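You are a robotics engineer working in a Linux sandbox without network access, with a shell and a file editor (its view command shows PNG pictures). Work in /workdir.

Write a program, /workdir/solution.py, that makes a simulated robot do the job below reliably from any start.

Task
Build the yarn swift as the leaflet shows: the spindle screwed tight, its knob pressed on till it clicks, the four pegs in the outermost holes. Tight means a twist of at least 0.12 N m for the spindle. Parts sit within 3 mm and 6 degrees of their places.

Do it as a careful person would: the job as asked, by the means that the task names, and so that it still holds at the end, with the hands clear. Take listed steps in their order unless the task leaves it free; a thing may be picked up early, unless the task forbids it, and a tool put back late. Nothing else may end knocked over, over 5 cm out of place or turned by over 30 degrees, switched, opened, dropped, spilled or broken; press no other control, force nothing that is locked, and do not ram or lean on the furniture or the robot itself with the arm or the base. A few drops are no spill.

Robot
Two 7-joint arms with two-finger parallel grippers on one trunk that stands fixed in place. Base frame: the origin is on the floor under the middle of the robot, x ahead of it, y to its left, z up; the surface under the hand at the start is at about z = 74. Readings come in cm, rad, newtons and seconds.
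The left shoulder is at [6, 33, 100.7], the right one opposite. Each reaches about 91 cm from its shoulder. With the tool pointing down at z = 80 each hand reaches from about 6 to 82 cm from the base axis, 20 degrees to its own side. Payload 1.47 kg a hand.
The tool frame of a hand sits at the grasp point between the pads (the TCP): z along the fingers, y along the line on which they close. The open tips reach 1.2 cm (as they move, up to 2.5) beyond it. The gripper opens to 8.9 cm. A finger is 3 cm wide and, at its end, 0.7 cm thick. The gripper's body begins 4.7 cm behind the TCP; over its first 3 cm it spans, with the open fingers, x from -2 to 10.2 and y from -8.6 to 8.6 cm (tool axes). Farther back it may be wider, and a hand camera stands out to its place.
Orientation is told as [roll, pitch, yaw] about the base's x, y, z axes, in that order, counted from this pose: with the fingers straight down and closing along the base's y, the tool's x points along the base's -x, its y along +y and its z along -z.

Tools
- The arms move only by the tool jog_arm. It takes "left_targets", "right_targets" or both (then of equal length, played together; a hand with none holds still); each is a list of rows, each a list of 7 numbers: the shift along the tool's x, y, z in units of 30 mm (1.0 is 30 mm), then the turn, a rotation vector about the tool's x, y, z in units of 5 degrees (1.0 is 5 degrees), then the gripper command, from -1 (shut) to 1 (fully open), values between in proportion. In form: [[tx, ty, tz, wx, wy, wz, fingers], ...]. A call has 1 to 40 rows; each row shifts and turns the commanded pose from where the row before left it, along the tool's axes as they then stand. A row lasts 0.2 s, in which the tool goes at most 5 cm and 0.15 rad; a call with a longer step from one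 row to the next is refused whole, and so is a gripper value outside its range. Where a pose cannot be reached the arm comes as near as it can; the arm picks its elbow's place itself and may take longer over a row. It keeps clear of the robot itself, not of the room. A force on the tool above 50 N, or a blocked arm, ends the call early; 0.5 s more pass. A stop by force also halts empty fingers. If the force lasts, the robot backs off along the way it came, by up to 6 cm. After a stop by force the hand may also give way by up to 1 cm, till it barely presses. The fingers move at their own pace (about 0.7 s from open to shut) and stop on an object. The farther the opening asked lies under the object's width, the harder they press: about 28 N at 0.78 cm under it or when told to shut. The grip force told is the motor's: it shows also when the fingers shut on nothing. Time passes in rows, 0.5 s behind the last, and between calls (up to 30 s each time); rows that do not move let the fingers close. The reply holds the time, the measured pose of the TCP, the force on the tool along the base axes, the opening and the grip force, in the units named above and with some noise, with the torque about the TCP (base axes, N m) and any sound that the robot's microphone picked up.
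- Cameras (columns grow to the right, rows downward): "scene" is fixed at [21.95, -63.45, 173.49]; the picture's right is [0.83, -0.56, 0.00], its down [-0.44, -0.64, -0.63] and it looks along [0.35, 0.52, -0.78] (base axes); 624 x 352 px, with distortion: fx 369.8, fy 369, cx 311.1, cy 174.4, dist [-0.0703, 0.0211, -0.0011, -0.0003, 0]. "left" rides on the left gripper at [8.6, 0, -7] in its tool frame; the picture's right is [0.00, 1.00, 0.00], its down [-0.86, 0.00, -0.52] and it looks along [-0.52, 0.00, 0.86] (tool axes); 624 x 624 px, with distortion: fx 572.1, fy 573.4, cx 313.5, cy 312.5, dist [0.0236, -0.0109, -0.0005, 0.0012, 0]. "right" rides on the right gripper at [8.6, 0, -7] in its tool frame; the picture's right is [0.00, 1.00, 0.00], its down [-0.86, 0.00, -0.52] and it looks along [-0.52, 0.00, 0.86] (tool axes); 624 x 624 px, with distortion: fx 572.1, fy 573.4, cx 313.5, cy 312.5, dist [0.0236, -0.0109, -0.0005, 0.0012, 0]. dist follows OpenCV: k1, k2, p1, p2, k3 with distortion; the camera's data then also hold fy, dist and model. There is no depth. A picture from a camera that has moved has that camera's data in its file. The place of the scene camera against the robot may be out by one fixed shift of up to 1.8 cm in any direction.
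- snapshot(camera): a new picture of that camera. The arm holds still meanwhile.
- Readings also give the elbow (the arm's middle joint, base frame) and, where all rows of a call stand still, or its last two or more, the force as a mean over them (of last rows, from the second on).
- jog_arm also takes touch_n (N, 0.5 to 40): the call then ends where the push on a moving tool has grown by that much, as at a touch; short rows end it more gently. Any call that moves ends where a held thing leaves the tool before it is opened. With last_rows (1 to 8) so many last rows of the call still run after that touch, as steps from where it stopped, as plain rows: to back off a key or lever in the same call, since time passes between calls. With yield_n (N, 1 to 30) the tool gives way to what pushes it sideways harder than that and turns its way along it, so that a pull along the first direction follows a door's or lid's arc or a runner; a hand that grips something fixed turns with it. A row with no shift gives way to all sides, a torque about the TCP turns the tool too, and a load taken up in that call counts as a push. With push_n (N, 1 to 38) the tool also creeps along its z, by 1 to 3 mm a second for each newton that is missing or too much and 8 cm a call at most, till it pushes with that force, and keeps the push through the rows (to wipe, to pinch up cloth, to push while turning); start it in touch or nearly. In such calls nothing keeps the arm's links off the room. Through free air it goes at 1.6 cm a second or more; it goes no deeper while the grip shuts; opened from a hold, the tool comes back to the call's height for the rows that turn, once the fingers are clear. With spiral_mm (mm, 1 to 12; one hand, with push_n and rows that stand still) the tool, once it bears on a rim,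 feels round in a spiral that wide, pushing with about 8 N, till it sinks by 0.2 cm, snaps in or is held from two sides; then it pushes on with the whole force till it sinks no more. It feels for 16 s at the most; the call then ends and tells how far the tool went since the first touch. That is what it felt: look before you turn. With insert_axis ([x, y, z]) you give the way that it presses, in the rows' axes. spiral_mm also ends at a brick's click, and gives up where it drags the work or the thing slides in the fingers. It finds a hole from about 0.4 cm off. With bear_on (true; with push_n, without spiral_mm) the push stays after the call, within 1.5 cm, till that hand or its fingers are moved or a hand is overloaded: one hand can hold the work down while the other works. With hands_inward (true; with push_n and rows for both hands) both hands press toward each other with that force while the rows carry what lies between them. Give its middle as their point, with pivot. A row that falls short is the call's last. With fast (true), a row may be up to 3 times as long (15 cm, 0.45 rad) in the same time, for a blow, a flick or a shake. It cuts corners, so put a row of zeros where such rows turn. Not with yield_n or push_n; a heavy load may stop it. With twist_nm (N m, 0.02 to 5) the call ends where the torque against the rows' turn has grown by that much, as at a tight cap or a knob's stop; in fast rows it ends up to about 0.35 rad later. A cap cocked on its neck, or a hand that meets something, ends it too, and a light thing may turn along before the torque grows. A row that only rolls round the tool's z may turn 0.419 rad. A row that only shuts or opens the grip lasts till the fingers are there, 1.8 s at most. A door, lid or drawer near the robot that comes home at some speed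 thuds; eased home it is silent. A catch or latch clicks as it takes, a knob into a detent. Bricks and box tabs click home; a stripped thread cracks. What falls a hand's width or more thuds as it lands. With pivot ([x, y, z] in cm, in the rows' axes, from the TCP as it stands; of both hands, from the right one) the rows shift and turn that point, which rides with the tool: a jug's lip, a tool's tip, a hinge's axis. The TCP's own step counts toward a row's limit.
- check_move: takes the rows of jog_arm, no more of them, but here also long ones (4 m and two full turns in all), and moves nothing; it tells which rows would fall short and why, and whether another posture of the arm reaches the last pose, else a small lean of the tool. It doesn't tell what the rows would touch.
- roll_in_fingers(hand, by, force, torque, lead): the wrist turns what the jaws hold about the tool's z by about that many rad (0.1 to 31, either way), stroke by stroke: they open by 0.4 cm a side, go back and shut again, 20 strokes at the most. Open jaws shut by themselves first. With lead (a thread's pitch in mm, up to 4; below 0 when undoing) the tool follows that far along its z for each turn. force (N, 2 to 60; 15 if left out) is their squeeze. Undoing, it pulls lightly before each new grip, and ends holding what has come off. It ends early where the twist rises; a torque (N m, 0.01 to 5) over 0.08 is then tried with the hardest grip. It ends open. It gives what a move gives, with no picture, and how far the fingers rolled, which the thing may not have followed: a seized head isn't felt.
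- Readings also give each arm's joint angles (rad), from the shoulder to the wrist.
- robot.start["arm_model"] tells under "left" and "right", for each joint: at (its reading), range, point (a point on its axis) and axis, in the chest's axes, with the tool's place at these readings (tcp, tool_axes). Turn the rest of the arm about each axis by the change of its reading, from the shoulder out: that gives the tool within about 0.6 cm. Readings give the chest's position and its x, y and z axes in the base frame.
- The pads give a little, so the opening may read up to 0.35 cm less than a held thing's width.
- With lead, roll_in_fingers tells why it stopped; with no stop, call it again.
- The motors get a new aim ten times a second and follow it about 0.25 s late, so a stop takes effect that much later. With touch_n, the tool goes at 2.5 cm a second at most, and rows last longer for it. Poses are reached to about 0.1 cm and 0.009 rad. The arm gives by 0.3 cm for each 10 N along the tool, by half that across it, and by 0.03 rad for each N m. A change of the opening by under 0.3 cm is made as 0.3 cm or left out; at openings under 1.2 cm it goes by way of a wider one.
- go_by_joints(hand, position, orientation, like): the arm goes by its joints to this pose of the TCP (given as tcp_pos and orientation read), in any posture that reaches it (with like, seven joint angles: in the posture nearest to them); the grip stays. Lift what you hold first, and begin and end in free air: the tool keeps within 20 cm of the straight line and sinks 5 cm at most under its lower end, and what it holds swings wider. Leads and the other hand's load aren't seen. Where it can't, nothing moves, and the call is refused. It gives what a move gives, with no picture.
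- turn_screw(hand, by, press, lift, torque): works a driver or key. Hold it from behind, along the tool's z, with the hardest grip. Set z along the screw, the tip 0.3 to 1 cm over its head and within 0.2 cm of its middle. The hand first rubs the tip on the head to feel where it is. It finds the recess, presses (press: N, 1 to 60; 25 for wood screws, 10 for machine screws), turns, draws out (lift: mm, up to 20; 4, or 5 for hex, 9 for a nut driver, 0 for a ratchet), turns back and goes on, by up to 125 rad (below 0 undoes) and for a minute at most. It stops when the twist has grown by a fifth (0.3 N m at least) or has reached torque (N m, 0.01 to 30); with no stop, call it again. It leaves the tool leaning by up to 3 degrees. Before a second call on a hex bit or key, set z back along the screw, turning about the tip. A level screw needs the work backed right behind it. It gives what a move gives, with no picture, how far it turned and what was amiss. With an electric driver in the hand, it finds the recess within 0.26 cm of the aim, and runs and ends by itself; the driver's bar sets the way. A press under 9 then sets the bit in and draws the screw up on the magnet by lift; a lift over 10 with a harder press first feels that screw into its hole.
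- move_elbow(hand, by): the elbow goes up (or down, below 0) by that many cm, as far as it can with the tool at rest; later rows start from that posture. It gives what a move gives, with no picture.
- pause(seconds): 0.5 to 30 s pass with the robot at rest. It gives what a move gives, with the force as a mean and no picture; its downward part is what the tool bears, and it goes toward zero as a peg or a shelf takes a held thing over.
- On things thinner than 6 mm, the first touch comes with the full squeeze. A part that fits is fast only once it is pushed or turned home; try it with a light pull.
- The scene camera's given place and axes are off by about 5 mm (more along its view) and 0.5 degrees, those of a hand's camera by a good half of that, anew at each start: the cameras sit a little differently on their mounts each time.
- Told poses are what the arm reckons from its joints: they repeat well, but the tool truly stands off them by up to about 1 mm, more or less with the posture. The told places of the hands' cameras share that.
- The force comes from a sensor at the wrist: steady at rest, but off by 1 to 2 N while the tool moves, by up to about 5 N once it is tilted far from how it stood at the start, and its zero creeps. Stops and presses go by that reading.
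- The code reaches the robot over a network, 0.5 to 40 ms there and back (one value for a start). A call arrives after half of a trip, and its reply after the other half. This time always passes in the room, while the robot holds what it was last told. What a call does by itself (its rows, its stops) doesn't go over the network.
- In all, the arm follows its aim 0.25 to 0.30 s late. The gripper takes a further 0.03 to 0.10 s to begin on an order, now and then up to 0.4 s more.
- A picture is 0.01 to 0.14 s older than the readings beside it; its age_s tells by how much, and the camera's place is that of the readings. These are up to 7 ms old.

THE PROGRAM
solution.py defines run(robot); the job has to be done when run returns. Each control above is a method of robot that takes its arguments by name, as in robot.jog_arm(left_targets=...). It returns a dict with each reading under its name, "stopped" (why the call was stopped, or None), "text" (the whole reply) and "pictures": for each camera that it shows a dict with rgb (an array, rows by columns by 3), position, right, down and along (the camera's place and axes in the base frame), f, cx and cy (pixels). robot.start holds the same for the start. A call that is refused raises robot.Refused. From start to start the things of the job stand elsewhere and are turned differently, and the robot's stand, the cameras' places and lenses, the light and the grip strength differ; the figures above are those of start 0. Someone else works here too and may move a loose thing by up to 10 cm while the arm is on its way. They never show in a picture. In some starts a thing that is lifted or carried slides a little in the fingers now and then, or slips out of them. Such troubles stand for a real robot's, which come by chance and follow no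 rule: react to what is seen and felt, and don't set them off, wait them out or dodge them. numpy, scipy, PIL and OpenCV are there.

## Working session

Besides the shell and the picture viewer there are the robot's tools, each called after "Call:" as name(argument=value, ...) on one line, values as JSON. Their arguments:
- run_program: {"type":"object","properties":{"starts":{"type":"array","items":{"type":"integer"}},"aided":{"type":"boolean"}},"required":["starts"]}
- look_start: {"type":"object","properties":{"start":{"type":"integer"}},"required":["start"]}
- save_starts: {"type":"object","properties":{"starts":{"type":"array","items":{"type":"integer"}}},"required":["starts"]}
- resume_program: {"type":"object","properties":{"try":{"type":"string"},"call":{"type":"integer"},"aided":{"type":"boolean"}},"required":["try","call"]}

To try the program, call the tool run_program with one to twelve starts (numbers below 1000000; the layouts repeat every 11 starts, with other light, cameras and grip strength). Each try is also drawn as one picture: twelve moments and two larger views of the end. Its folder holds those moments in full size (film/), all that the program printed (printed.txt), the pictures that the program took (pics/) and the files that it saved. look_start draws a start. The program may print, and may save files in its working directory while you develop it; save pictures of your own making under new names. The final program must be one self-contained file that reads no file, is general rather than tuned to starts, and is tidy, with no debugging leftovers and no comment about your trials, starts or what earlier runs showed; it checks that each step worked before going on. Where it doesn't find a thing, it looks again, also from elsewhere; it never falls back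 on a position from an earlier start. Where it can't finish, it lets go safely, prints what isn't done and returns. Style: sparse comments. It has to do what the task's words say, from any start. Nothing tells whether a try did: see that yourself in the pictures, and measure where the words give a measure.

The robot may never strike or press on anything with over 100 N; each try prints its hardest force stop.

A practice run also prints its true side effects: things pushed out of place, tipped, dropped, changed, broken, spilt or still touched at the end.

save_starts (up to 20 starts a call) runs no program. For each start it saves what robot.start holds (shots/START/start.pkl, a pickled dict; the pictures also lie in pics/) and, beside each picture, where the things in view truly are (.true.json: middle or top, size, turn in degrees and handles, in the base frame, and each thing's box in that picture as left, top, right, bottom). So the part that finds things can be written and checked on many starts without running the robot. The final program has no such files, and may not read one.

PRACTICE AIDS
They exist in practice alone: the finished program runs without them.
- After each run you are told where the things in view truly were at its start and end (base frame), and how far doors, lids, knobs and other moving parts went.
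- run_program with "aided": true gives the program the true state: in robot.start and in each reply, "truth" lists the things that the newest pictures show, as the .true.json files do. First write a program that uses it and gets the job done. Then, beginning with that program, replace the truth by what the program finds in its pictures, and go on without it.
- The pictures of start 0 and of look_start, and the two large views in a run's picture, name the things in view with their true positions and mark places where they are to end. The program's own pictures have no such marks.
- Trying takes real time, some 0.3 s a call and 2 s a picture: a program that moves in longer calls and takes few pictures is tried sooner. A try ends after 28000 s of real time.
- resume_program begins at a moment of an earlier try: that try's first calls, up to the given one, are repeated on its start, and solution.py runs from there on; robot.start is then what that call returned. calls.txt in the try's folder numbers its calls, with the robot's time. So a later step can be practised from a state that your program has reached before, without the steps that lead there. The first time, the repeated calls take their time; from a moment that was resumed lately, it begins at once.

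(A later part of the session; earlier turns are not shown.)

```bash
cd /workdir && cut -c1-230 runs/019_start18/log.txt | head -330
```

```text
#39 109s   FOUND foot [64.9  12.14 76.09] tilt 0 q0.61
#39 109s   FOUND blue arm [52.48 34.58 75.8 ] tilt 0 q0.73
#39 109s   FOUND white arm [ 52.27 -10.32  75.81] tilt 0 q0.74
#39 109s   FOUND cross foot [66.69 53.23 76.04] tilt 5 q0.83
#39 109s   FOUND peg [73.44 -2.1  79.69] tilt 0 q0.86
#39 109s   FOUND peg [ 71.18 -16.21  79.69] tilt 0 q0.80
#39 109s   FOUND peg [ 60.65 -18.96  79.69] tilt 0 q0.82
#39 109s   FOUND peg [ 81.17 -18.05  79.7 ] tilt 0 q0.79
#39 109s   FOUND washer [61.39 -3.98 75.76] tilt 13 q0.75
#39 109s   FOUND hub disc [ 81.6  -25.27  75.31] tilt 0 q0.77
#39 109s   FOUND knob [ 63.53 -27.47  76.05] tilt 0 q0.73
#39 109s   FOUND crank grip [72.12 37.35 76.7 ] tilt 0 q0.77
#39 109s   FOUND spindle [69.82 29.63 76.2 ] tilt 104 q0.69
#39 109s   FOUND crank pin [67.37 36.04 78.  ] tilt 0 q0.73
#39 109s BRING cross foot [66.69 53.23 76.04] 1
#39 109s   plan cross foot 0.4 left w3.6 c0.0 lean5d yaw-138 -> foot goal
#44 141s   inspect left 2 offset [0.03 0.11 0.01] cross foot q0.83 at [66.71 53.31 76.  ] |err [0.11 0.11 0.  ] tilt 4.1/4 dyaw -0.5 
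#44 141s   plan cross foot -1.1 left w3.6 c0.0 lean4d yaw-137 -> foot goal
#46 145s      jog_arm left 12 {'touch_n': 3.5}  p [63.91 50.63 77.64] F [ 0.   0.1 -0.1] T [-0.01, 0.01, 0.0] w 4.44 
#47 146s      jog_arm left 1 {'touch_n': 3.5}  p [64.03 50.75 77.82] F [ 0.2  0.4 -0.6] T [-0.05, 0.04, 0.0] w 4.44 
#49 157s      jog_arm left 5 {'touch_n': 8}  p [64.09 50.8  80.3 ] F [ 0.4  0.4 -1.7] T [-0.08, 0.1, 0.0] w 3.6 
#49 157s   taken w 3.6 grip 25.7
#51 169s    truth cross foot [64.9, 20.0, 87.2] tilt 0
#51 169s   hold cross foot mid [ 0.02 -0.02 -0.01] origin [ 0.02 -0.02 -0.01] rot [ 0.   0.  -0.4] q0.64  |err [0.02 0.08 0.05] tilt 0.2/0 dyaw 0.2
#53 174s    truth cross foot [64.9, 12.0, 79.4] tilt 1
#53 174s   hold cross foot mid [ 0.  0. -0.] origin [ 0. -0. -0.] rot [ 0. -0. -0.] q0.69  |err [0.03 0.05 0.09] tilt 0.4/1 dyaw 0.2
#53 174s   inspect left 2 offset [-0.11  0.14 -0.02] foot |err [-0.06  0.24 -0.01] tilt 0.0/0 dyaw 0.0 
#53 174s   aim shift [-0.01  0.    0.  ]
#53 174s   insert lean0u yaw180 told seat [61.28 12.11 77.64]
#57 194s      jog_arm left 13 {'touch_n': 3} stopped in row 13 (left hand): the force on the tool changed p [61.27 12.11 77.67] F [-0.5  0.9  0.8] T [-0.07, 0.13, -0.01] w 3.6 
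#57 194s   inserted off [-0.01  0.    0.03]
#61 200s    truth cross foot [65.0, 12.1, 76.1] tilt 0
#61 200s   inspect left 1 offset [-0.1   0.14  0.01] cross foot q0.89 at [64.96 12.23 76.17] |err [-0.04  0.13  0.07] tilt 0.2/0 dyaw -0.1 
#61 200s BRING spindle [69.82 29.63 76.2 ] 1
#61 201s   plan spindle 4.2 left w1.4 c1.5 lean54u yaw-98 -> foot goal
#65 211s   inspect left 2 offset [-0.15 -0.01  0.03] spindle q0.46 at [69.28 29.62 76.21] |err [0.08 0.12 0.01] tilt 103.7/103 
#65 211s   plan spindle 2.8 left w1.4 c1.5 lean54u yaw-93 -> foot goal
#67 216s      jog_arm left 12 {'touch_n': 3.5}  p [69.28 26.86 77.84] F [0.4 1.2 0.1] T [-0.1, 0.04, 0.04] w 2.24 
#69 220s      jog_arm left 5 {'touch_n': 8}  p [69.27 26.85 80.31] F [0.7 1.  0. ] T [-0.1, 0.07, 0.08] w 1.36 
#69 220s   taken w 1.36 grip 25.7
#71 233s    truth spindle [59.2, 20.4, 89.5] tilt 1
#71 234s   hold spindle mid [0.04 0.01 0.03] origin [0.04 0.03 0.03] rot [-0.2 -0.   0.1] q0.26  |err [-0.02 -0.02 -0.06] tilt 0.1/1
#73 239s    truth spindle [65.1, 12.0, 82.2] tilt 2
#73 239s   hold spindle mid [0.   0.01 0.01] origin [0.01 0.01 0.  ] rot [-0.1  0.1  0. ] q0.22  |err [ 0.01 -0.03 -0.1 ] tilt 0.6/2
#73 240s   LOSE white arm [ 52.27 -10.32  75.81]
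#73 244s   inspect left 2 offset [-0.34 -0.04 -0.04] foot |err [-0.29 -0.05 -0.01] tilt 0.0/0 dyaw -0.0 LOST ['white arm']
#73 244s   aim shift [ 0.01 -0.02 -0.  ]
#73 244s   insert lean50d yaw-105 told seat [65.62 14.29 82.28]
#75 260s      jog_arm left 8 {'touch_n': 3} stopped in row 8 (left hand): the force on the tool changed  p [65.63 14.22 82.15] F [ 0.   0.3 -1.2] T [-0.26, 0.08, -0.03] w 1.36 
#75 260s   inserted off [ 0.01 -0.07 -0.13]
#79 266s    truth spindle [65.0, 12.2, 79.9] tilt 0
#79 268s   FOUND white arm [ 45.61 -38.06  74.76] tilt 6 q0.61
#79 268s   inspect left 1 offset [-0.34  0.    0.01] spindle q0.69 at [64.73 12.06 79.81] |err [-0.27 -0.14 -0.09] tilt 0.2/0 
#79 268s TIGHTEN
#83 277s   inspect left 2 offset [-0.38 -0.11 -0.08] spindle q0.73 at [64.73 12.09 79.84] |err [-0.27 -0.11 -0.06] tilt 0.5/0 
#84 281s      jog_arm left 12 {'touch_n': 4.0}  p [65.09 12.14 80.31] F [ 1.   0.8 -0.1] T [-0.09, 0.16, 0.0] w 4.56 
#87 326s      jog_arm left 35 {'push_n': 7, 'twist_nm': 0.09}  p [65.14 12.18 80.22] F [-3.2  1.7  6.2] T [-0.01, 0.18, 0.03] w 2.96 
#95 385s      jog_arm left 35 {'push_n': 7, 'twist_nm': 0.09}  p [65.11 12.13 80.23] F [-4.5  1.4  6.9] T [-0.02, 0.16, 0.02] w 2.92 
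#103 447s      jog_arm left 35 {'push_n': 7, 'twist_nm': 0.09}  p [65.15 12.18 80.18] F [-3.8  2.1  8.3] T [0.04, 0.18, 0.02] w 2.92 
#111 507s      jog_arm left 35 {'push_n': 7, 'twist_nm': 0.09}  p [65.12 12.1  80.16] F [-4.   1.5  6.4] T [-0.02, 0.18, 0.03] w 2.92 
#116 574s      jog_arm left 35 {'push_n': 7, 'twist_nm': 0.09}  p [65.15 12.12 80.2 ] F [-2.7  1.4  6. ] T [0.06, -0.01, 0.03] w 2.88 
#124 632s      jog_arm left 35 {'push_n': 7, 'twist_nm': 0.09}  p [65.19 12.13 80.19] F [-5.9  1.7  8.1] T [0.03, 0.16, 0.03] w 2.88 
#130 691s      jog_arm left 35 {'push_n': 7, 'twist_nm': 0.09}  p [65.2  12.13 80.25] F [-3.7  2.4  6.4] T [0.01, 0.09, 0.03] w 2.92 
#138 740s      jog_arm left 35 {'push_n': 7, 'twist_nm': 0.09} stopped in row 20 (left hand): the torque grew by the amount p [65.34 12.11 80.3 ] F [0.7 0.8 0.1] T [-0.06, 0.02, 0.01] w 2.92 
#142 779s      jog_arm left 40 {'push_n': 7, 'twist_nm': 0.19} stopped in row 17 (left hand): the torque grew by the amount p [65.16 12.1  80.24] F [ 0.5  0.8 -0.3] T [-0.14, -0.16, 0.0] w 2.88 
#147 792s   LOSE spindle [64.73 12.09 79.84]
#147 793s   inspect left 1 offset [-0.09 -0.07 -0.07] spindle q0.13 at [64.73 12.09 79.84] |err [-0.37 -0.01  0.64] tilt 0.5/0 LOST ['spindle']
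#151 800s   FOUND spindle [64.81 12.06 79.21] tilt 1 q0.74
#151 800s   inspect left 2 offset [-0.41 -0.07 -0.06] spindle q0.74 at [64.81 12.06 79.21] |err [-0.29 -0.04  0.01] tilt 0.9/0 
#152 803s      jog_arm left 12 {'touch_n': 4.0}  p [65.14 12.16 80.39] F [0.4 0.2 0. ] T [0.0, 0.07, 0.02] w 4.6 
#158 818s      jog_arm left 35 {'push_n': 7, 'twist_nm': 0.09} stopped in row 3 (left hand): the torque grew by the amount  p [65.37 12.05 80.31] F [0.  1.1 0.3] T [-0.09, -0.14, -0.02] w 3.0 
#163 837s      jog_arm left 40 {'push_n': 7, 'twist_nm': 0.19} stopped in row 3 (left hand): the torque grew by the amount  p [65.23 12.14 80.27] F [-0.9  0.9  1.6] T [-0.03, 0.2, -0.03] w 2.92 
#168 852s   inspect left 1 offset [-0.09  0.03 -0.07] spindle q0.66 at [65.19 12.05 79.18] |err [-0.01  0.05 -0.02] tilt 1.0/0 
#168 852s BRING washer [61.33 -4.18 75.76] 1
#168 853s   plan washer 0.1 left w4.1 c0.0 lean13u yaw118 -> spindle goal
#172 865s   inspect left 2 offset [-0.08  0.04 -0.16] washer q0.71 at [61.62 -4.05 75.75] |err [0.02 0.05 0.05] tilt 13.2/13 
#172 866s   plan washer -1.4 left w4.1 c0.0 lean13u yaw114 -> spindle goal
#174 870s      jog_arm left 12 {'touch_n': 3.5}  p [61.65 -3.57 77.92] F [ 0.1  0.8 -0.8] T [-0.11, 0.03, 0.01] w 5.0 
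#175 870s      jog_arm left 1 {'touch_n': 3.5}  p [61.65 -3.61 78.06] F [ 0.4  0.5 -0.5] T [-0.06, 0.08, -0.01] w 5.0 
#177 877s      jog_arm left 5 {'touch_n': 8}  p [61.62 -3.59 80.55] F [ 0.2  0.8 -1. ] T [-0.12, 0.04, 0.0] w 4.04 
#177 877s   taken w 4.04 grip 26.3
#179 883s    truth glide washer [63.1, 4.3, 86.4] tilt 1
#179 884s   hold washer mid [0.   0.   0.02] origin [0.01 0.   0.02] rot [-0.   0.2 -0. ] q0.23  |err [ 0.11 -0.02  0.14] tilt 0.3/1
#181 888s    truth glide washer [65.1, 12.1, 84.4] tilt 1
#181 889s   hold washer mid [-0.03  0.   -0.  ] origin [-0.02  0.   -0.  ] rot [-0.   0.8 -0. ] q0.25  |err [0.03 0.06 0.13] tilt 1.2/1
#181 889s   inspect left 2 offset [-0.05  0.01 -0.  ] foot |err [-0.06  0.12 -0.01] tilt 0.0/0 dyaw -0.2 
#181 889s   aim shift [-0.01  0.03  0.  ]
#181 889s   insert lean1d yaw165 told seat [65.27 12.06 81.19]
#186 913s      jog_arm left 21 {'touch_n': 3} stopped in row 21 (left hand): the force on the tool changed p [65.21 12.   81.21] F [0.3 0.7 0.5] T [-0.08, 0.05, 0.02] w 4.04 
#186 913s   inserted off [-0.06 -0.06  0.02]
#190 920s    truth glide washer [65.1, 12.0, 78.9] tilt 0
#190 920s   inspect left 1 offset [0.02 0.04 0.05] washer q0.68 at [65.17 12.09 79.  ] |err [0.07 0.09 0.1 ] tilt 0.1/0 
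#190 920s BRING blue arm [52.48 34.58 75.8 ] 1
#190 921s BRING peg [73.44 -2.1  79.69] 21
#190 925s   plan peg 0.4 right w2.0 c0.0 lean15u yaw-150 -> long rack goal
#195 943s   inspect right 2 offset [-0.01  0.08 -0.04] peg q0.90 at [73.43 -2.1  79.7 ] |err [-0.17  0.1  -0.  ] tilt 0.4/0 
#195 943s   plan peg -1.1 right w2.0 c0.0 lean15u yaw-150 -> long rack goal
#197 948s      jog_arm right 12 {'touch_n': 3.5}  p [73.17 -2.37 84.78] F [-0.5 -0.6  0. ] T [0.07, -0.07, 0.01] w 2.88 
#199 955s      jog_arm right 5 {'touch_n': 8}  p [73.16 -2.3  87.28] F [-0.4 -0.4 -0.5] T [0.06, -0.07, 0.01] w 1.8 
#199 955s   taken w 1.8 grip 25.5
#201 960s    truth skein peg [71.8, -11.3, 90.3] tilt 0
#201 960s   hold peg mid [0.01 0.01 0.01] origin [-0.02  0.01  0.01] rot [-0.  -0.3 -0. ] q0.45  |err [-0.22  0.02  0.07] tilt 0.3/0
#203 966s    truth skein peg [75.4, -18.6, 82.7] tilt 0
#203 966s   hold peg mid [-0. -0. -0.] origin [-0.01 -0.   -0.  ] rot [ 0.  -0.1  0. ] q0.45  |err [-0.2  -0.    0.05] tilt 0.3/0
#203 966s   inspect right 2 offset [-0.06  0.01  0.05] foot |err [-0.17  0.2  -0.01] tilt 0.0/0 dyaw -0.7 
#203 966s   aim shift [-0.    0.    0.01]
#203 966s   insert lean15u yaw-165 told seat [ 74.93 -18.64  85.22]
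#208 981s      jog_arm right 9 {'touch_n': 3} stopped in row 9 (right hand): the force on the tool changed p [ 74.96 -18.67  85.21] F [ 0.  -0.3  0.6] T [0.03, -0.04, 0.02] w 1.8 
#208 981s   inserted off [ 0.03 -0.03 -0.01]
#212 990s    truth skein peg [75.5, -18.6, 80.1] tilt 0
#212 991s   inspect right 1 offset [-0.09 -0.01  0.03] peg q0.89 at [ 75.26 -18.53  80.2 ] |err [-0.24  0.07  0.1 ] tilt 0.7/0 
#212 991s   plan blue arm 0.2 left w3.0 c0.0 lean0d yaw-90 -> spindle goal
#217 1002s   inspect left 2 offset [-0.11  0.07 -0.01] blue arm q0.68 at [52.48 34.55 75.78] |err [-0.02  0.05 -0.02] tilt 0.1/0 dyaw 0.1 
#217 1002s   plan blue arm -1.3 left w3.0 c0.0 lean0u yaw-90 -> spindle goal
#219 1006s      jog_arm left 12 {'touch_n': 3.5}  p [52.57 38.03 77.61] F [ 0.4  0.7 -0.1] T [-0.07, 0.07, 0.02] w 3.92 
#221 1015s      jog_arm left 5 {'touch_n': 8}  p [52.59 37.99 80.15] F [ 0.6  0.4 -1.4] T [0.01, 0.1, 0.02] w 3.0 
#221 1015s   taken w 3.0 grip 25.9
#223 1032s    truth blue swift arm [58.3, 7.8, 86.9] tilt 0
#223 1032s   hold blue arm mid [ 0.02 -0.01 -0.01] origin [ 0.02 -0.01 -0.01] rot [ 0.  -0.1  0.2] q0.67  |err [ 0.02  0.01 -0.02] tilt 0.3/0 dyaw 0.3
#225 1036s    truth blue swift arm [65.2, 12.1, 84.9] tilt 1
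#225 1036s   hold blue arm mid [ 0.01  0.01 -0.01] origin [ 0.01  0.01 -0.01] rot [-0.   0.1 -0.1] q0.69  |err [0.02 0.03 0.02] tilt 0.1/1 dyaw 0.4
#225 1036s   inspect left 2 offset [-0.16  0.12 -0.  ] foot |err [-0.07  0.29 -0.01] tilt 0.0/0 dyaw -0.1 
#225 1036s   aim shift [-0.01 -0.05 -0.02]
#225 1036s   insert lean0u yaw124 told seat [67.16  9.31 82.12]
#229 1050s      jog_arm left 17 {'touch_n': 3} stopped in row 8 (left hand): the force on the tool changed  p [67.26  9.41 84.72] F [ 0.6  0.7 -0.6] T [-0.05, 0.04, 0.0] w 3.0 
#232 1059s      jog_arm left 13 {'touch_n': 3} stopped in row 4 (left hand): the force on the tool changed  p [67.33  9.32 84.7 ] F [0.2 0.4 0.2] T [-0.06, 0.06, 0.02] w 3.0 
#236 1081s      jog_arm left 13 {'touch_n': 3} stopped in row 13 (left hand): the force on the tool changed p [67.05  9.26 82.02] F [0.6 0.3 0.2] T [-0.03, 0.04, 0.01] w 3.0 
#236 1081s   inserted off [-0.11 -0.05 -0.1 ]
#240 1088s    truth blue swift arm [65.0, 12.1, 80.2] tilt 0
#240 1088s   inspect left 1 offset [-0.12  0.03  0.03] blue arm q0.85 at [64.98 12.22 80.24] |err [-0.02  0.12  0.04] tilt 0.8/0 dyaw -0.1 
#240 1088s BRING white arm [ 45.61 -38.06  74.76] 1
#240 1089s   plan white arm 3.4 right w3.0 c0.4 lean6u yaw-173 -> board via
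#245 1101s   LOSE white arm [ 45.61 -38.06  74.76]
#245 1101s   inspect right 2 offset [-0.01 -0.03  0.  ] white arm q0.00 at [ 45.61 -38.06  74.76] |err [ -6.89 -27.56  -1.04] tilt 6.1/0 dyaw -82.9 LOST ['white arm']
#251 1113s   FOUND white arm [ 52.25 -10.33  75.81] tilt 0 q0.76
#251 1113s   plan white arm 0.8 left w3.0 c0.0 lean0u yaw90 -> blue arm goal
#256 1128s   inspect left 2 offset [-0.4   0.09 -0.03] white arm q0.80 at [ 52.24 -10.35  75.84] |err [-0.26  0.15  0.04] tilt 0.0/0 dyaw 0.1 
#256 1128s   plan white arm -0.7 left w3.0 c0.0 lean0d yaw90 -> blue arm goal
#258 1132s      jog_arm left 12 {'touch_n': 3.5}  p [ 52.66 -13.96  77.56] F [ 0.9  0.3 -0.1] T [-0.01, 0.15, 0.02] w 3.96 
#259 1133s      jog_arm left 1 {'touch_n': 3.5}  p [ 52.66 -13.96  77.7 ] F [ 0.6  0.3 -0.3] T [-0.01, 0.1, 0.03] w 3.96 
#261 1141s      jog_arm left 5 {'touch_n': 8}  p [ 52.69 -13.99  80.24] F [ 0.5  0.4 -1.1] T [-0.07, 0.07, 0.01] w 3.0 
#261 1141s   taken w 3.0 grip 26.1
#263 1151s    truth white swift arm [60.7, 18.8, 86.9] tilt 0
#263 1151s   hold white arm mid [ 0.05  0.01 -0.02] origin [ 0.05  0.01 -0.02] rot [-0.   0.1 -0.2] q0.56  |err [0.09 0.04 0.05] tilt 0.2/0 dyaw 0.1
#265 1155s    truth white swift arm [65.4, 12.2, 84.9] tilt 0
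#265 1155s   hold white arm mid [ 0.   -0.    0.01] origin [ 0.   -0.    0.01] rot [ 0.   0.1 -0. ] q0.56  |err [0.06 0.04 0.06] tilt 0.1/0 dyaw 0.1
#265 1156s   inspect left 2 offset [-0.21  0.04  0.05] foot |err [-0.03  0.16 -0.01] tilt 0.0/0 dyaw -0.3 
#265 1156s   aim shift [-0.01  0.06 -0.01]
#265 1156s   insert lean0d yaw34 told seat [62.41 10.21 82.06]
#270 1171s      jog_arm left 18 {'touch_n': 3} stopped in row 12 (left hand): the force on the tool changed p [62.4  10.17 83.78] F [-0.6  0.9 -0.2] T [-0.12, 0.13, 0.04] w 3.0 
#276 1191s      jog_arm left 10 {'touch_n': 3} stopped in row 4 (left hand): the force on the tool changed  p [62.56 10.22 83.87] F [ 0.2  0.7 -0.1] T [-0.06, 0.06, 0.02] w 3.0 
#282 1209s      jog_arm left 10 {'touch_n': 3} stopped in row 10 (left hand): the force on the tool changed p [62.31 10.17 82.07] F [0.5 0.7 0. ] T [-0.08, 0.09, 0.02] w 3.0 
#282 1209s   inserted off [-0.1  -0.04  0.01]
#286 1215s    truth white swift arm [65.1, 12.1, 80.2] tilt 0
#286 1215s   inspect left 1 offset [-0.19  0.13  0.01] white arm q0.75 at [65.06 12.29 80.32] |err [-0.04  0.19  0.12] tilt 0.2/0 dyaw 0.4 
#286 1215s BRING hub disc [ 81.6  -25.27  75.31] 1
#286 1216s   plan hub disc 1.9 right w3.4 c0.8 lean30u yaw-150 -> spindle goal
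#291 1230s   inspect right 2 offset [-0.18 -0.03 -0.03] hub disc q0.80 at [ 81.62 -25.28  75.31] |err [-0.28  0.02  0.01] tilt 1.4/0 
#291 1230s   plan hub disc 0.3 right w3.4 c0.8 lean29u yaw-150 -> spindle goal
#296 1237s      jog_arm right 12 {'touch_n': 3.5}  p [ 81.54 -25.41  77.82] F [-0.2 -0.6 -0.8] T [0.09, -0.07, 0.04] w 4.28 
#297 1238s      jog_arm right 1 {'touch_n': 3.5}  p [ 81.52 -25.42  77.77] F [-0.6 -0.9 -1. ] T [0.15, -0.13, 0.04] w 4.28 
#299 1243s      jog_arm right 5 {'touch_n': 8}  p [ 81.45 -25.44  80.28] F [-0.7 -0.8 -0.6] T [0.12, -0.11, 0.03] w 3.28 
#299 1243s   taken w 3.28 grip 26.3
#299 1243s TROUBLE in leave : there is no room to set the hub disc down
#301 1259s    truth hub disc [48.1, 6.3, 87.2] tilt 26
#301 1259s   hold hub disc mid [0.1  0.01 0.32] origin [0.07 0.01 0.3 ] rot [-0. -5. -0.] q0.62  |err [-0.26 -0.06 -0.14] tilt 30.5/26
#303 1265s    truth hub disc [42.9, 12.5, 76.0] tilt 25
#303 1265s   hold hub disc mid [-0.01  0.    0.02] origin [-0.01  0.    0.02] rot [-0.   0.1 -0. ] q0.60  |err [-0.24 -0.13 -0.21] tilt 29.7/25
#303 1265s   inspect right 2 offset [-0.    0.31 -0.05] foot |err [-0.06  0.26 -0.01] tilt 0.0/0 dyaw -0.4 
#303 1265s   insert lean10u yaw-135 told seat [42.6  12.12 77.93]
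#308 1275s      jog_arm right 3 {'touch_n': 3}  p [42.57 12.05 77.61] F [-0.2 -0.3 -0.4] T [0.04, -0.05, 0.01] w 3.28 
#308 1275s   inserted off [-0.03 -0.07 -0.32]
#312 1280s    truth hub disc [42.7, 12.2, 74.4] tilt 0
#312 1281s   inspect right 1 offset [-0.05  0.03  0.08] hub disc q0.73 at [42.47 12.17 74.4 ] |err [-0.23 -0.03 -0.  ] tilt 0.0/0 
#312 1281s   plan hub disc 0.1 left w3.4 c0.0 lean0u yaw150 -> spindle goal
#317 1298s   inspect left 2 offset [-0.22 -0.04  0.04] hub disc q0.62 at [42.49 12.18 74.41] |err [-0.21 -0.02  0.01] tilt 0.0/0 
#317 1298s   plan hub disc -1.4 left w3.4 c0.0 lean0d yaw150 -> spindle goal
#320 1304s      jog_arm left 12 {'touch_n': 3.5}  p [42.68 12.28 76.48] F [ 0.1  0.4 -0.5] T [-0.03, 0.03, 0.02] w 4.24 
#321 1305s      jog_arm left 1 {'touch_n': 3.5}  p [42.7  12.11 76.6 ] F [ 0.6  0.4 -0.4] T [-0.04, 0.09, 0.02] w 4.24 
#323 1310s      jog_arm left 5 {'touch_n': 8}  p [42.75 12.22 79.13] F [ 0.   0.6 -0.5] T [-0.06, 0.01, 0.01] w 3.24 
#323 1310s   taken w 3.24 grip 25.6
#325 1320s    truth hub disc [63.1, 4.6, 86.4] tilt 1
#325 1320s   hold hub disc mid [-0.01 -0.   -0.01] origin [-0.02 -0.   -0.01] rot [ 0.1 -1.1  0. ] q0.31  |err [ 0.06  0.07 -0.04] tilt 0.9/1
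#327 1326s    truth hub disc [65.2, 12.4, 84.4] tilt 1
#327 1326s   hold hub disc mid [ 0. -0. -0.] origin [-0. -0. -0.] rot [ 0.1 -0.3  0. ] q0.33  |err [ 0.05  0.03 -0.01] tilt 1.8/1
#327 1327s   inspect left 2 offset [-0.11  0.17  0.03] foot |err [-0.08  0.27 -0.01] tilt 0.0/0 dyaw -0.2 
#327 1327s   aim shift [-0.04  0.07  0.02]
#327 1327s   insert lean1u yaw165 told seat [65.15 12.13 83.76]
#329 1337s      jog_arm left 10 {'touch_n': 3} stopped in row 8 (left hand): the force on the tool changed  p [65.17 12.17 84.41] F [ 0.   0.9 -0.3] T [-0.1, 0.03, 0.02] w 3.24 
#335 1351s      jog_arm left 6 {'touch_n': 3} stopped in row 3 (left hand): the force on the tool changed  p [65.29 12.17 84.5 ] F [-0.3  0.5 -0.3] T [-0.03, 0.02, 0.02] w 3.24 
#341 1367s      jog_arm left 6 {'touch_n': 3} stopped in row 5 (left hand): the force on the tool changed  p [65.01 12.12 84.27] F [ 0.2  0.7 -0.4] T [-0.07, 0.04, 0.01] w 3.24 
#344 1374s      jog_arm left 5 {'touch_n': 3} stopped in row 3 (left hand): the force on the tool changed  p [65.21 12.27 84.51] F [-0.3  0.7  0. ] T [-0.08, 0.05, 0.01] w 3.24 
#347 1383s      jog_arm left 6 {'touch_n': 3} stopped in row 4 (left hand): the force on the tool changed  p [65.1  11.98 84.45] F [0.2 0.5 0. ] T [-0.03, 0.05, 0.02] w 3.24 
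#353 1400s      jog_arm left 6 {'touch_n': 3} stopped in row 5 (left hand): the force on the tool changed  p [65.06 12.18 84.03] F [ 1.  -0.6 -0.9] T [-0.02, 0.05, 0.01] w 3.24 
#359 1423s      jog_arm left 4 {'touch_n': 3} stopped in row 4 (left hand): the force on the tool changed  p [65.29 11.93 83.69] F [0.3 0.5 0.3] T [-0.05, 0.02, 0.02] w 3.24 
#359 1423s   inserted off [ 0.14 -0.2  -0.07]
#363 1428s    truth hub disc [65.3, 11.9, 81.5] tilt 0
#363 1429s   inspect left 1 offset [-0.29  0.33  0.07] hub disc q0.69 at [64.98 12.33 81.54] |err [-0.32  0.43  0.04] tilt 0.6/0 
#363 1429s BRING knob [ 63.49 -27.52  76.06] 1
#363 1429s   plan knob 1.1 right w2.7 c0.5 lean15u yaw165 -> spindle goal
#368 1443s   inspect right 2 offset [-0.17  0.04 -0.02] knob q0.81 at [ 63.5  -27.5   76.05] |err [-0.3   0.1  -0.05] tilt 0.0/0 
#368 1443s   plan knob -0.4 right w2.7 c0.5 lean15u yaw165 -> spindle goal
#370 1448s      jog_arm right 12 {'touch_n': 3.5}  p [ 63.95 -27.67  77.86] F [ 0.4 -0.2 -0.3] T [0.02, 0.03, 0.01] w 3.56 
#371 1448s      jog_arm right 1 {'touch_n': 3.5}  p [ 63.93 -27.7   77.85] F [ 0.  -0.3 -0.2] T [0.03, -0.01, 0.01] w 3.56 
#373 1455s      jog_arm right 5 {'touch_n': 8}  p [ 63.92 -27.61  80.35] F [ 0.2 -0.1 -0.3] T [0.0, 0.0, 0.01] w 2.72 
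#373 1455s   taken w 2.72 grip 25.9
#375 1468s    truth spindle knob [59.4, 17.8, 87.2] tilt 0
#375 1469s   hold knob mid [0.11 0.01 0.27] origin [-0.58  0.01 -0.24] rot [ -0.  -43.9  -0.1] q0.56  |err [-0.16 -0.01 -0.23] tilt 43.7/0
#377 1474s    truth spindle knob [65.2, 12.4, 85.1] tilt 0
#377 1474s   hold knob mid [ 0.01 -0.01 -0.  ] origin [ 0.01 -0.01 -0.  ] rot [0.  0.1 0.1] q0.61  |err [-0.08  0.01 -0.23] tilt 43.8/0
#377 1474s   inspect right 2 offset [-0.15  0.41  0.08] foot |err [-0.37  0.43 -0.01] tilt 0.0/0 dyaw -0.4 
#377 1474s   aim shift [-0.01  0.06  0.  ]
#379 1483s    truth spindle knob [57.5, 15.7, 87.1] tilt 43
#379 1483s   hold knob mid [ 0.02 -0.    0.02] origin [ 0.02 -0.    0.02] rot [0.  0.3 0. ] q0.63  |err [ 0.06  0.13 -0.2 ] tilt 0.2/43
#381 1487s   hold knob mid [ 0.   -0.   -0.01] origin [ 0.   -0.   -0.02] rot [ 0.  -0.1  0. ] q0.64  |err [ 0.09  0.1  -0.08] tilt 0.3/44
#381 1488s   inspect right 2 offset [-0.02  0.13  0.04] foot |err [-0.17  0.21 -0.01] tilt 0.0/0 dyaw -0.8 
#381 1488s   aim shift [-0.06  0.05  0.  ]
#381 1488s   insert lean59u yaw-135 told seat [64.27 11.08 85.21]
#384 1505s      jog_arm right 5 {'touch_n': 3} stopped in row 3 (right hand): the force on the tool changed p [64.33 11.01 86.03] F [-0.5 -1.7 -1. ] T [0.3, -0.26, 0.09] w 2.68 
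#389 1519s      jog_arm right 6 {'touch_n': 3} stopped in row 4 (right hand): the force on the tool changed p [64.42 11.13 86.02] F [-0.6 -1.9 -1.4] T [0.27, -0.2, 0.12] w 2.68 
#392 1529s      jog_arm right 6 {'touch_n': 3} stopped in row 5 (right hand): the force on the tool changed p [64.11 11.01 85.95] F [-1.2 -2.6 -1.5] T [0.28, -0.18, 0.14] w 2.68 
#398 1545s      jog_arm right 6 {'touch_n': 3} stopped in row 4 (right hand): the force on the tool changed p [64.33 11.22 86.01] F [-0.8 -2.4 -1.4] T [0.29, -0.17, 0.16] w 2.68 
#404 1560s      jog_arm right 6 {'touch_n': 3} stopped in row 4 (right hand): the force on the tool changed p [64.17 10.86 85.88] F [-1.  -1.9 -1.9] T [0.24, -0.19, 0.08] w 2.64 
#410 1574s      jog_arm right 6 {'touch_n': 3} stopped in row 3 (right hand): the force on the tool changed p [64.13 11.25 85.99] F [-0.7 -2.  -1.5] T [0.3, -0.2, 0.13] w 2.64 
#416 1590s      jog_arm right 6 {'touch_n': 3} stopped in row 4 (right hand): the force on the tool changed p [64.37 10.97 85.98] F [-0.6 -1.9 -1.7] T [0.29, -0.2, 0.14] w 2.64 
#422 1606s      jog_arm right 6 {'touch_n': 3} stopped in row 4 (right hand): the force on the tool changed p [64.61 11.2  85.98] F [-0.8 -1.9 -1.5] T [0.28, -0.23, 0.1] w 2.64 
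#428 1621s      jog_arm right 6 {'touch_n': 3} stopped in row 5 (right hand): the force on the tool changed p [63.92 11.01 85.8 ] F [-0.9 -2.2 -1.7] T [0.28, -0.18, 0.13] w 2.64 
#434 1635s      jog_arm right 5 {'touch_n': 3} stopped in row 3 (right hand): the force on the tool changed p [64.43 11.33 85.98] F [-0.8 -1.8 -2. ] T [0.31, -0.21, 0.12] w 2.64 
#440 1652s      jog_arm right 7 {'touch_n': 3} stopped in row 5 (right hand): the force on the tool changed p [64.19 10.76 85.78] F [-1.1 -2.1 -1.8] T [0.27, -0.2, 0.11] w 2.64 
#443 1660s      jog_arm right 5 {'touch_n': 3} stopped in row 4 (right hand): the force on the tool changed p [64.04 11.28 85.93] F [-1.  -1.9 -1.6] T [0.29, -0.21, 0.11] w 2.64 
#447 1670s      jog_arm right 6 {'touch_n': 3} stopped in row 4 (right hand): the force on the tool changed p [64.47 10.8  85.92] F [-1.1 -2.2 -1.8] T [0.29, -0.22, 0.11] w 2.64 
#449 1674s      jog_arm right 2 {'touch_n': 8}  p [64.48 10.85 87.09] F [-0.9 -2.2 -2.4] T [0.33, -0.23, 0.14] w 2.64 
#449 1674s TROUBLE in insert : the knob does not go in
#451 1689s    truth spindle knob [51.6, 1.0, 87.4] tilt 45
#451 1689s   hold knob mid [ 0.01 -0.   -0.01] origin [ 0.01 -0.   -0.  ] rot [-0.  0.  0.] q0.50  |err [-0.29  0.24 -0.2 ] tilt 79.9/45
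#453 1693s    truth spindle knob [57.6, 6.3, 83.6] tilt 45
#453 1693s   hold knob mid [ 0. -0. -0.] origin [ 0. -0. -0.] rot [-0.   0.1  0. ] q0.45  |err [-0.23  0.28 -0.1 ] tilt 80.0/45
#453 1694s   inspect right 2 offset [-0.1   0.23  0.06] foot |err [-0.23  0.45 -0.01] tilt 0.0/0 dyaw -0.6 
#453 1694s   aim shift [0.01 0.03 0.01]
#453 1694s   insert lean21d yaw124 told seat [58.22  5.49 84.03]
#458 1706s      jog_arm right 3 {'touch_n': 3}  p [58.14  5.52 83.74] F [-0.7 -0.8 -0.2] T [0.14, -0.08, -0.03] w 2.64 
#458 1706s   inserted off [-0.08  0.03 -0.29]
#462 1719s    truth spindle knob [56.9, 7.5, 82.2] tilt 0
#462 1720s   inspect right 1 offset [-0.1   0.27 -0.02] knob q0.77 at [56.67  7.9  82.33] |err [-0.23  0.4   0.13] tilt 0.0/0 
#462 1720s   plan knob 0.0 left w2.7 c0.0 lean0u yaw150 -> spindle goal
#467 1736s   inspect left 2 offset [-0.25  0.38  0.03] knob q0.72 at [56.66  7.92 82.32] |err [-0.24  0.42  0.12] tilt 0.0/0 
#467 1736s   plan knob -1.5 left w2.7 c0.0 lean0u yaw150 -> spindle goal
#468 1740s      jog_arm left 12 {'touch_n': 3.5}  p [56.99  7.61 83.94] F [ 0.   0.3 -0.1] T [-0.02, 0.02, 0.03] w 3.56 
#469 1740s      jog_arm left 1 {'touch_n': 3.5}  p [56.9   7.55 83.89] F [0.4 0.3 0. ] T [-0.02, 0.06, 0.03] w 3.56 
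#471 1748s      jog_arm left 5 {'touch_n': 8}  p [56.9   7.56 86.42] F [ 0.7  0.5 -0.4] T [-0.05, 0.12, 0.03] w 2.76 
#471 1748s   taken w 2.76 grip 26.3
#473 1752s    truth spindle knob [63.2, 4.3, 87.0] tilt 0
#473 1752s   hold knob mid [-0.04 -0.   -0.01] origin [-0.04 -0.   -0.01] rot [-0.  0.  0.] q0.56  |err [-0.02  0.03  0.08] tilt 0.3/0
#475 1756s   hold knob mid [-0.01 -0.    0.01] origin [-0.01 -0.    0.01] rot [-0.   0.1  0. ] q0.53  |err [-0.01  0.11  0.02] tilt 0.1/0
#475 1757s   inspect left 2 offset [-0.22  0.38  0.1 ] foot |err [-0.25  0.5  -0.01] tilt 0.0/0 dyaw -0.3 
#475 1757s   aim shift [-0.03  0.03  0.01]
#475 1757s   insert lean0d yaw165 told seat [65.33 12.08 85.14]
#478 1767s      jog_arm left 5 {'touch_n': 3} stopped in row 5 (left hand): the force on the tool changed  p [65.34 12.03 84.95] F [0.2 0.7 0.6] T [-0.08, 0.09, 0.03] w 2.76 
#478 1767s   inserted off [ 0.01 -0.05 -0.19]
#482 1772s    truth spindle knob [65.3, 12.0, 83.3] tilt 0
#482 1775s   LOSE knob [65.04 12.44 83.45]
#482 1777s   inspect left 1 offset [ 0.04 -0.01  0.11] knob q0.13 at [65.04 12.44 83.45] |err [-0.26  0.44  0.15] tilt 0.2/0 LOST ['knob']
#489 1798s   FOUND knob [65.33 12.18 83.64] tilt 0 q0.59
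#489 1798s PRESS
#492 1811s   inspect left 1 offset [-0.06  0.17  0.05] knob q0.80 at [65.22 12.25 83.3 ] |err [-0.08  0.25  0.  ] tilt 0.1/0 
#497 1821s      jog_arm left 4 {'touch_n': 3} stopped in row 4 (left hand): the force on the tool changed  p [65.3  12.03 86.95] F [0.3 0.5 0.4] T [-0.03, 0.08, 0.03] w 0.0 
#498 1846s      jog_arm left 27 {'touch_n': 30}  p [65.44 11.92 86.74] F [-8.3  3.3 23.1] T [0.04, 0.26, 0.04] w 0.0 
#498 1846s TROUBLE in press : the left arm fell short of its way
#498 1846s END pics 87 cpu 111
```

```bash
cd /workdir && cut -c1-260 runs/020_start18/log.txt | tail -60; head -c 1500 runs/019_start18/calls.txt; echo; tail -n 12 runs/019_start18/calls.txt | cut -c1-250
```

```text
#229 949s MOVE [0, 0, 2] [ 0.05 -0.04  0.04] [ 0.06 -0.02  0.02] [ 0.06 -0.02  0.02]
#232 957s MOVE [0, 0, -1.5] [ 0.08 -0.02 -0.03] [ 0.07 -0.02  0.02] [ 0.06 -0.02  0.01]
#235 965s MOVE [0, 0, 1.5] [ 0.09 -0.03  0.02] [ 0.09 -0.02 -0.02] [ 0.09 -0.02 -0.02]
#236 968s      jog_arm left 6 {'touch_n': 3}  p [67.12  9.14 87.16] F [ 0.4  0.6 -1.1] T [-0.1, 0.05, 0.03] w 3.0 
#238 974s MOVE [0, 0, -1.5] [ 0.06  0.   -0.06] [ 0.06 -0.01 -0.02] [ 0.06 -0.01 -0.02]
#241 981s MOVE [0.1, 0, 0] [-0.04 -0.01 -0.02] [-0.04 -0.01 -0.02] [-0.04 -0.01 -0.02]
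#244 988s MOVE [0.1, 0, 0] [ 0.    0.01 -0.04] [ 0.   -0.01  0.  ] [ 0.   -0.01  0.  ]
#247 996s MOVE [-0.1, 0, 0] [ 0.1  -0.01  0.  ] [ 0.1  -0.01  0.  ] [ 0.1  -0.01  0.  ]
#250 1003s MOVE [-0.1, 0, 0] [ 0.05 -0.04 -0.03] [ 0.05 -0.04 -0.02] [ 0.05 -0.04 -0.02]
#253 1010s MOVE [0, 0.1, 0] [ 0.03  0.02 -0.06] [ 0.04 -0.02  0.  ] [ 0.04 -0.02 -0.01]
#256 1017s MOVE [0, -0.1, 0] [ 0.06 -0.07 -0.07] [ 0.06 -0.06 -0.04] [ 0.06 -0.06 -0.05]
#257 1018s      jog_arm left 2 {'touch_n': 3}  p [67.08  9.1  86.66] F [ 0.6  0.6 -1.5] T [-0.09, 0.08, 0.03] w 3.0 
#259 1024s MOVE [0, 0, -0.5] [ 0.02 -0.04 -0.06] [ 0.04 -0.04  0.01] [ 0.04 -0.04  0.01]
#263 1038s      jog_arm left 6 {'touch_n': 2.5}  p [67.19  9.22 83.97] F [ 0.   0.1 -1.2] T [-0.04, 0.01, 0.03] w 3.0 
#263 1038s == push touch off [ 0.041 -0.035  1.87 ] F [ 0.   0.1 -1.2] T [-0.04  0.01  0.03] | None
#266 1049s      jog_arm left 6 {'touch_n': 2.5} stopped in row 5 (left hand): the force on the tool changed  p [67.18  9.29 84.62] F [ 0.6 -0.5  0. ] T [0.01, 0.04, 0.03] w 3.0 
#266 1049s == push touch off [0.031 0.035 2.52 ] F [ 0.6 -0.5  0. ] T [0.01 0.04 0.03] | stopped in row 5 (left hand): the force on the tool changed by as much as was asked; the commanded pose now lies on the row's line, as far along as the tool got
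#267 1061s      jog_arm left 8 {'touch_n': 7} stopped in row 8 (left hand): the force on the tool changed  p [67.18  9.31 84.63] F [ 0.4 -1.1  0.6] T [0.02, 0.06, 0.04] w 3.0 
#267 1061s    then off [0.031 0.055 2.53 ] F [ 0.4 -1.1  0.6] T [0.02 0.06 0.04] | stopped in row 8 (left hand): the force on the tool changed by as much as was asked; the commanded pose now lies on the row's line, as far along as the tool got
#268 1062s    truth cross foot [65.1, 12.1, 76.1] tilt 0
#268 1062s    truth glide washer [65.1, 12.0, 78.9] tilt 0
#268 1062s    truth blue swift arm [65.2, 12.2, 82.8] tilt 0
#268 1062s    truth white swift arm [52.5, -10.5, 75.8] tilt 0
#268 1062s    truth hub disc [81.9, -25.3, 75.3] tilt 0
#268 1062s    truth skein peg [75.5, -18.6, 80.1] tilt 0
#268 1062s    truth skein peg [60.9, -19.1, 79.7] tilt 0
#268 1062s    truth skein peg [81.4, -18.1, 79.7] tilt 0
#268 1062s    truth skein peg [71.4, -16.3, 79.7] tilt 0
#268 1062s    truth crank pin [67.4, 36.0, 78.0] tilt 0
#268 1062s    truth crank grip [72.1, 37.3, 76.7] tilt 0
#268 1062s    truth spindle [65.1, 12.0, 79.2] tilt 0
#268 1062s    truth spindle knob [63.8, -27.6, 76.1] tilt 0
#268 1062s    truth swift foot [65.1, 12.0, 76.1] tilt 0
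#268 1062s    truth swift work board [65.0, 12.0, 75.4] tilt 0
#268 1062s    truth swift leaflet [93.3, 17.7, 87.3] tilt 0
#268 1062s    HOLD [0.005 0.016 0.005] [-0.029  0.063 -0.177]  |err [-0.071  0.289 -0.008] tilt 0.0/0 dyaw -0.1
#271 1073s      jog_arm left 6 {'touch_n': 2.5}  p [67.13  9.08 84.02] F [ 0.7  0.6 -1.1] T [-0.07, 0.08, 0.02] w 3.0 
#271 1073s == wiggle touch off [-0.019 -0.175  1.92 ] F [ 0.7  0.6 -1.1] T [-0.07  0.08  0.02] | None
#275 1085s      jog_arm left 6 {'touch_n': 2.5}  p [67.21  9.18 83.98] F [ 0.7  0.2 -1.3] T [-0.03, 0.08, 0.02] w 3.0 
#275 1085s == wiggle touch off [ 0.061 -0.075  1.88 ] F [ 0.7  0.2 -1.3] T [-0.03  0.08  0.02] | None
#281 1100s      jog_arm left 6 {'touch_n': 2.5}  p [67.07  9.14 83.98] F [ 0.2  0.6 -1.4] T [-0.08, 0.02, 0.03] w 3.0 
#281 1100s == spiral touch off [-0.079 -0.115  1.88 ] F [ 0.2  0.6 -1.4] T [-0.08  0.02  0.03] | None
#287 1114s      jog_arm left 6 {'touch_n': 2.5} stopped in row 5 (left hand): the force on the tool changed  p [67.14  9.02 84.65] F [ 0.1  0.7 -0.3] T [0.0, 0.08, 0.03] w 3.0 
#287 1114s == spiral touch off [-0.009 -0.235  2.55 ] F [ 0.1  0.7 -0.3] T [0.   0.08 0.03] | stopped in row 5 (left hand): the force on the tool changed by as much as was asked; the commanded pose now lies on the row's line, as far along as the tool got
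#288 1143s      jog_arm left 3 {'push_n': 4} stopped in row 3 (left hand): it sank and bears again, or is p [67.14  9.   82.03] F [0.4 0.9 0.2] T [-0.06, 0.05, 0.02] w 3.0 
#288 1143s 312, -0.024]
right_elbow: [13.3, -36.6, 129.29]
left joints allow a turn about the tool's z of: [2.793, -4.014]
the left tool went since the first touch: [-0.01, -0.06, -2.59]
chest position: [0.02, 0.0, 100.69]
chest axes: [[1.0, 0.0, 0.0], [0.0, 1.0, 0.0], [0.0, 0.0, 1.0]]
stopped in row 3 (left hand): it sank and bears again, or is held from two sides; the commanded pose is now the measured one
#288 1143s    then off [-0.009 -0.255 -0.07 ] F [0.4 0.9 0.2] T [-0.06  0.05  0.02] | stopped in row 3 (left hand): it sank and bears again, or is held from two sides; the commanded pose is now the measured one
#289 1144s    truth blue swift arm [65.2, 11.9, 80.2] tilt 0
#289 1144s    HOLD [0.007 0.014 0.004] [ 0.037  0.055 -0.199]  |err [-0.171  0.289 -0.008] tilt 0.0/0 dyaw -0.1
#290 1148s END pics 52 cpu 1
1 3.8 s go_by_joints
2 7.3 s go_by_joints
3 10.5 s jog_arm
4 10.6 s snapshot
5 12.0 s jog_arm
6 12.0 s snapshot
7 13.2 s jog_arm
8 13.3 s snapshot
9 14.7 s jog_arm
10 14.7 s snapshot
11 18.8 s jog_arm
12 18.8 s snapshot
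13 22.0 s jog_arm
14 22.1 s snapshot
15 24.7 s jog_arm
16 24.7 s snapshot
17 27.9 s jog_arm
18 28.0 s snapshot
19 31.0 s jog_arm
20 31.1 s snapshot
21 33.7 s jog_arm
22 36.7 s jog_arm
23 36.7 s snapshot
24 37.9 s jog_arm
25 38.0 s snapshot
26 39.4 s jog_arm
27 39.4 s snapshot
28 40.6 s jog_arm
29 40.6 s snapshot
30 44.7 s jog_arm
31 44.7 s snapshot
32 47.7 s jog_arm
33 47.8 s snapshot
34 50.6 s jog_arm
35 50.6 s snapshot
36 53.9 s jog_arm
37 53.9 s snapshot
38 57.1 s jog_arm
39 57.2 s snapshot
40 89.5 s jog_arm
41 92.8 s jog_arm
42 92.8 s snapshot
43 95.0 s jog_arm
44 95.1 s snapshot
45 96.7 s jog_arm
46 99.7 s jog_arm
47 100.5 s jog_arm
48 102.2 s jog_arm
49 103.7 s jog_arm
50 109.0 s jog_arm
51 109.0 s snapshot
52 111.3 s jog_arm
53 111.3 s snapshot
54 112.8 s jog_arm
55 113.9 s jog_arm
56 115.1 s jog_arm
57 118.5 s jog_arm
58 119.6 s jog_arm
59 121.2 s jog_arm
60 122.6 s jog_arm
61 122.6 s snapshot
62 128.3 s jog_arm
63 128.3 s snapshot
64 130.8 s jog_arm
65 130.8 s snapshot
66 132.7 s jog_arm
67 135.8 s jog_arm
68 137.0 s jog_arm
69 138.5 s jog_arm
70 146.1 s jog_arm
71 146.1 s snapshot
72 149.1 s jog_arm
73 149.1 s snapshot
74 155.6 s jog_arm
75 158.1 s jog_arm
76 159.2 s jog_arm
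77 160.8 s jog_arm
78 162.2 s jog_arm
79 162.2 s snapshot
80 168.7 s jog_arm
487 929.8 s jog_arm
488 936.2 s jog_arm
489 936.2 s snapshot
490 943.1 s jog_arm
491 948.7 s jog_arm
492 948.7 s snapshot
493 950.6 s jog_arm
494 951.8 s jog_arm
495 952.9 s jog_arm
496 954.1 s jog_arm
497 955.7 s jog_arm
498 961.7 s jog_arm
```

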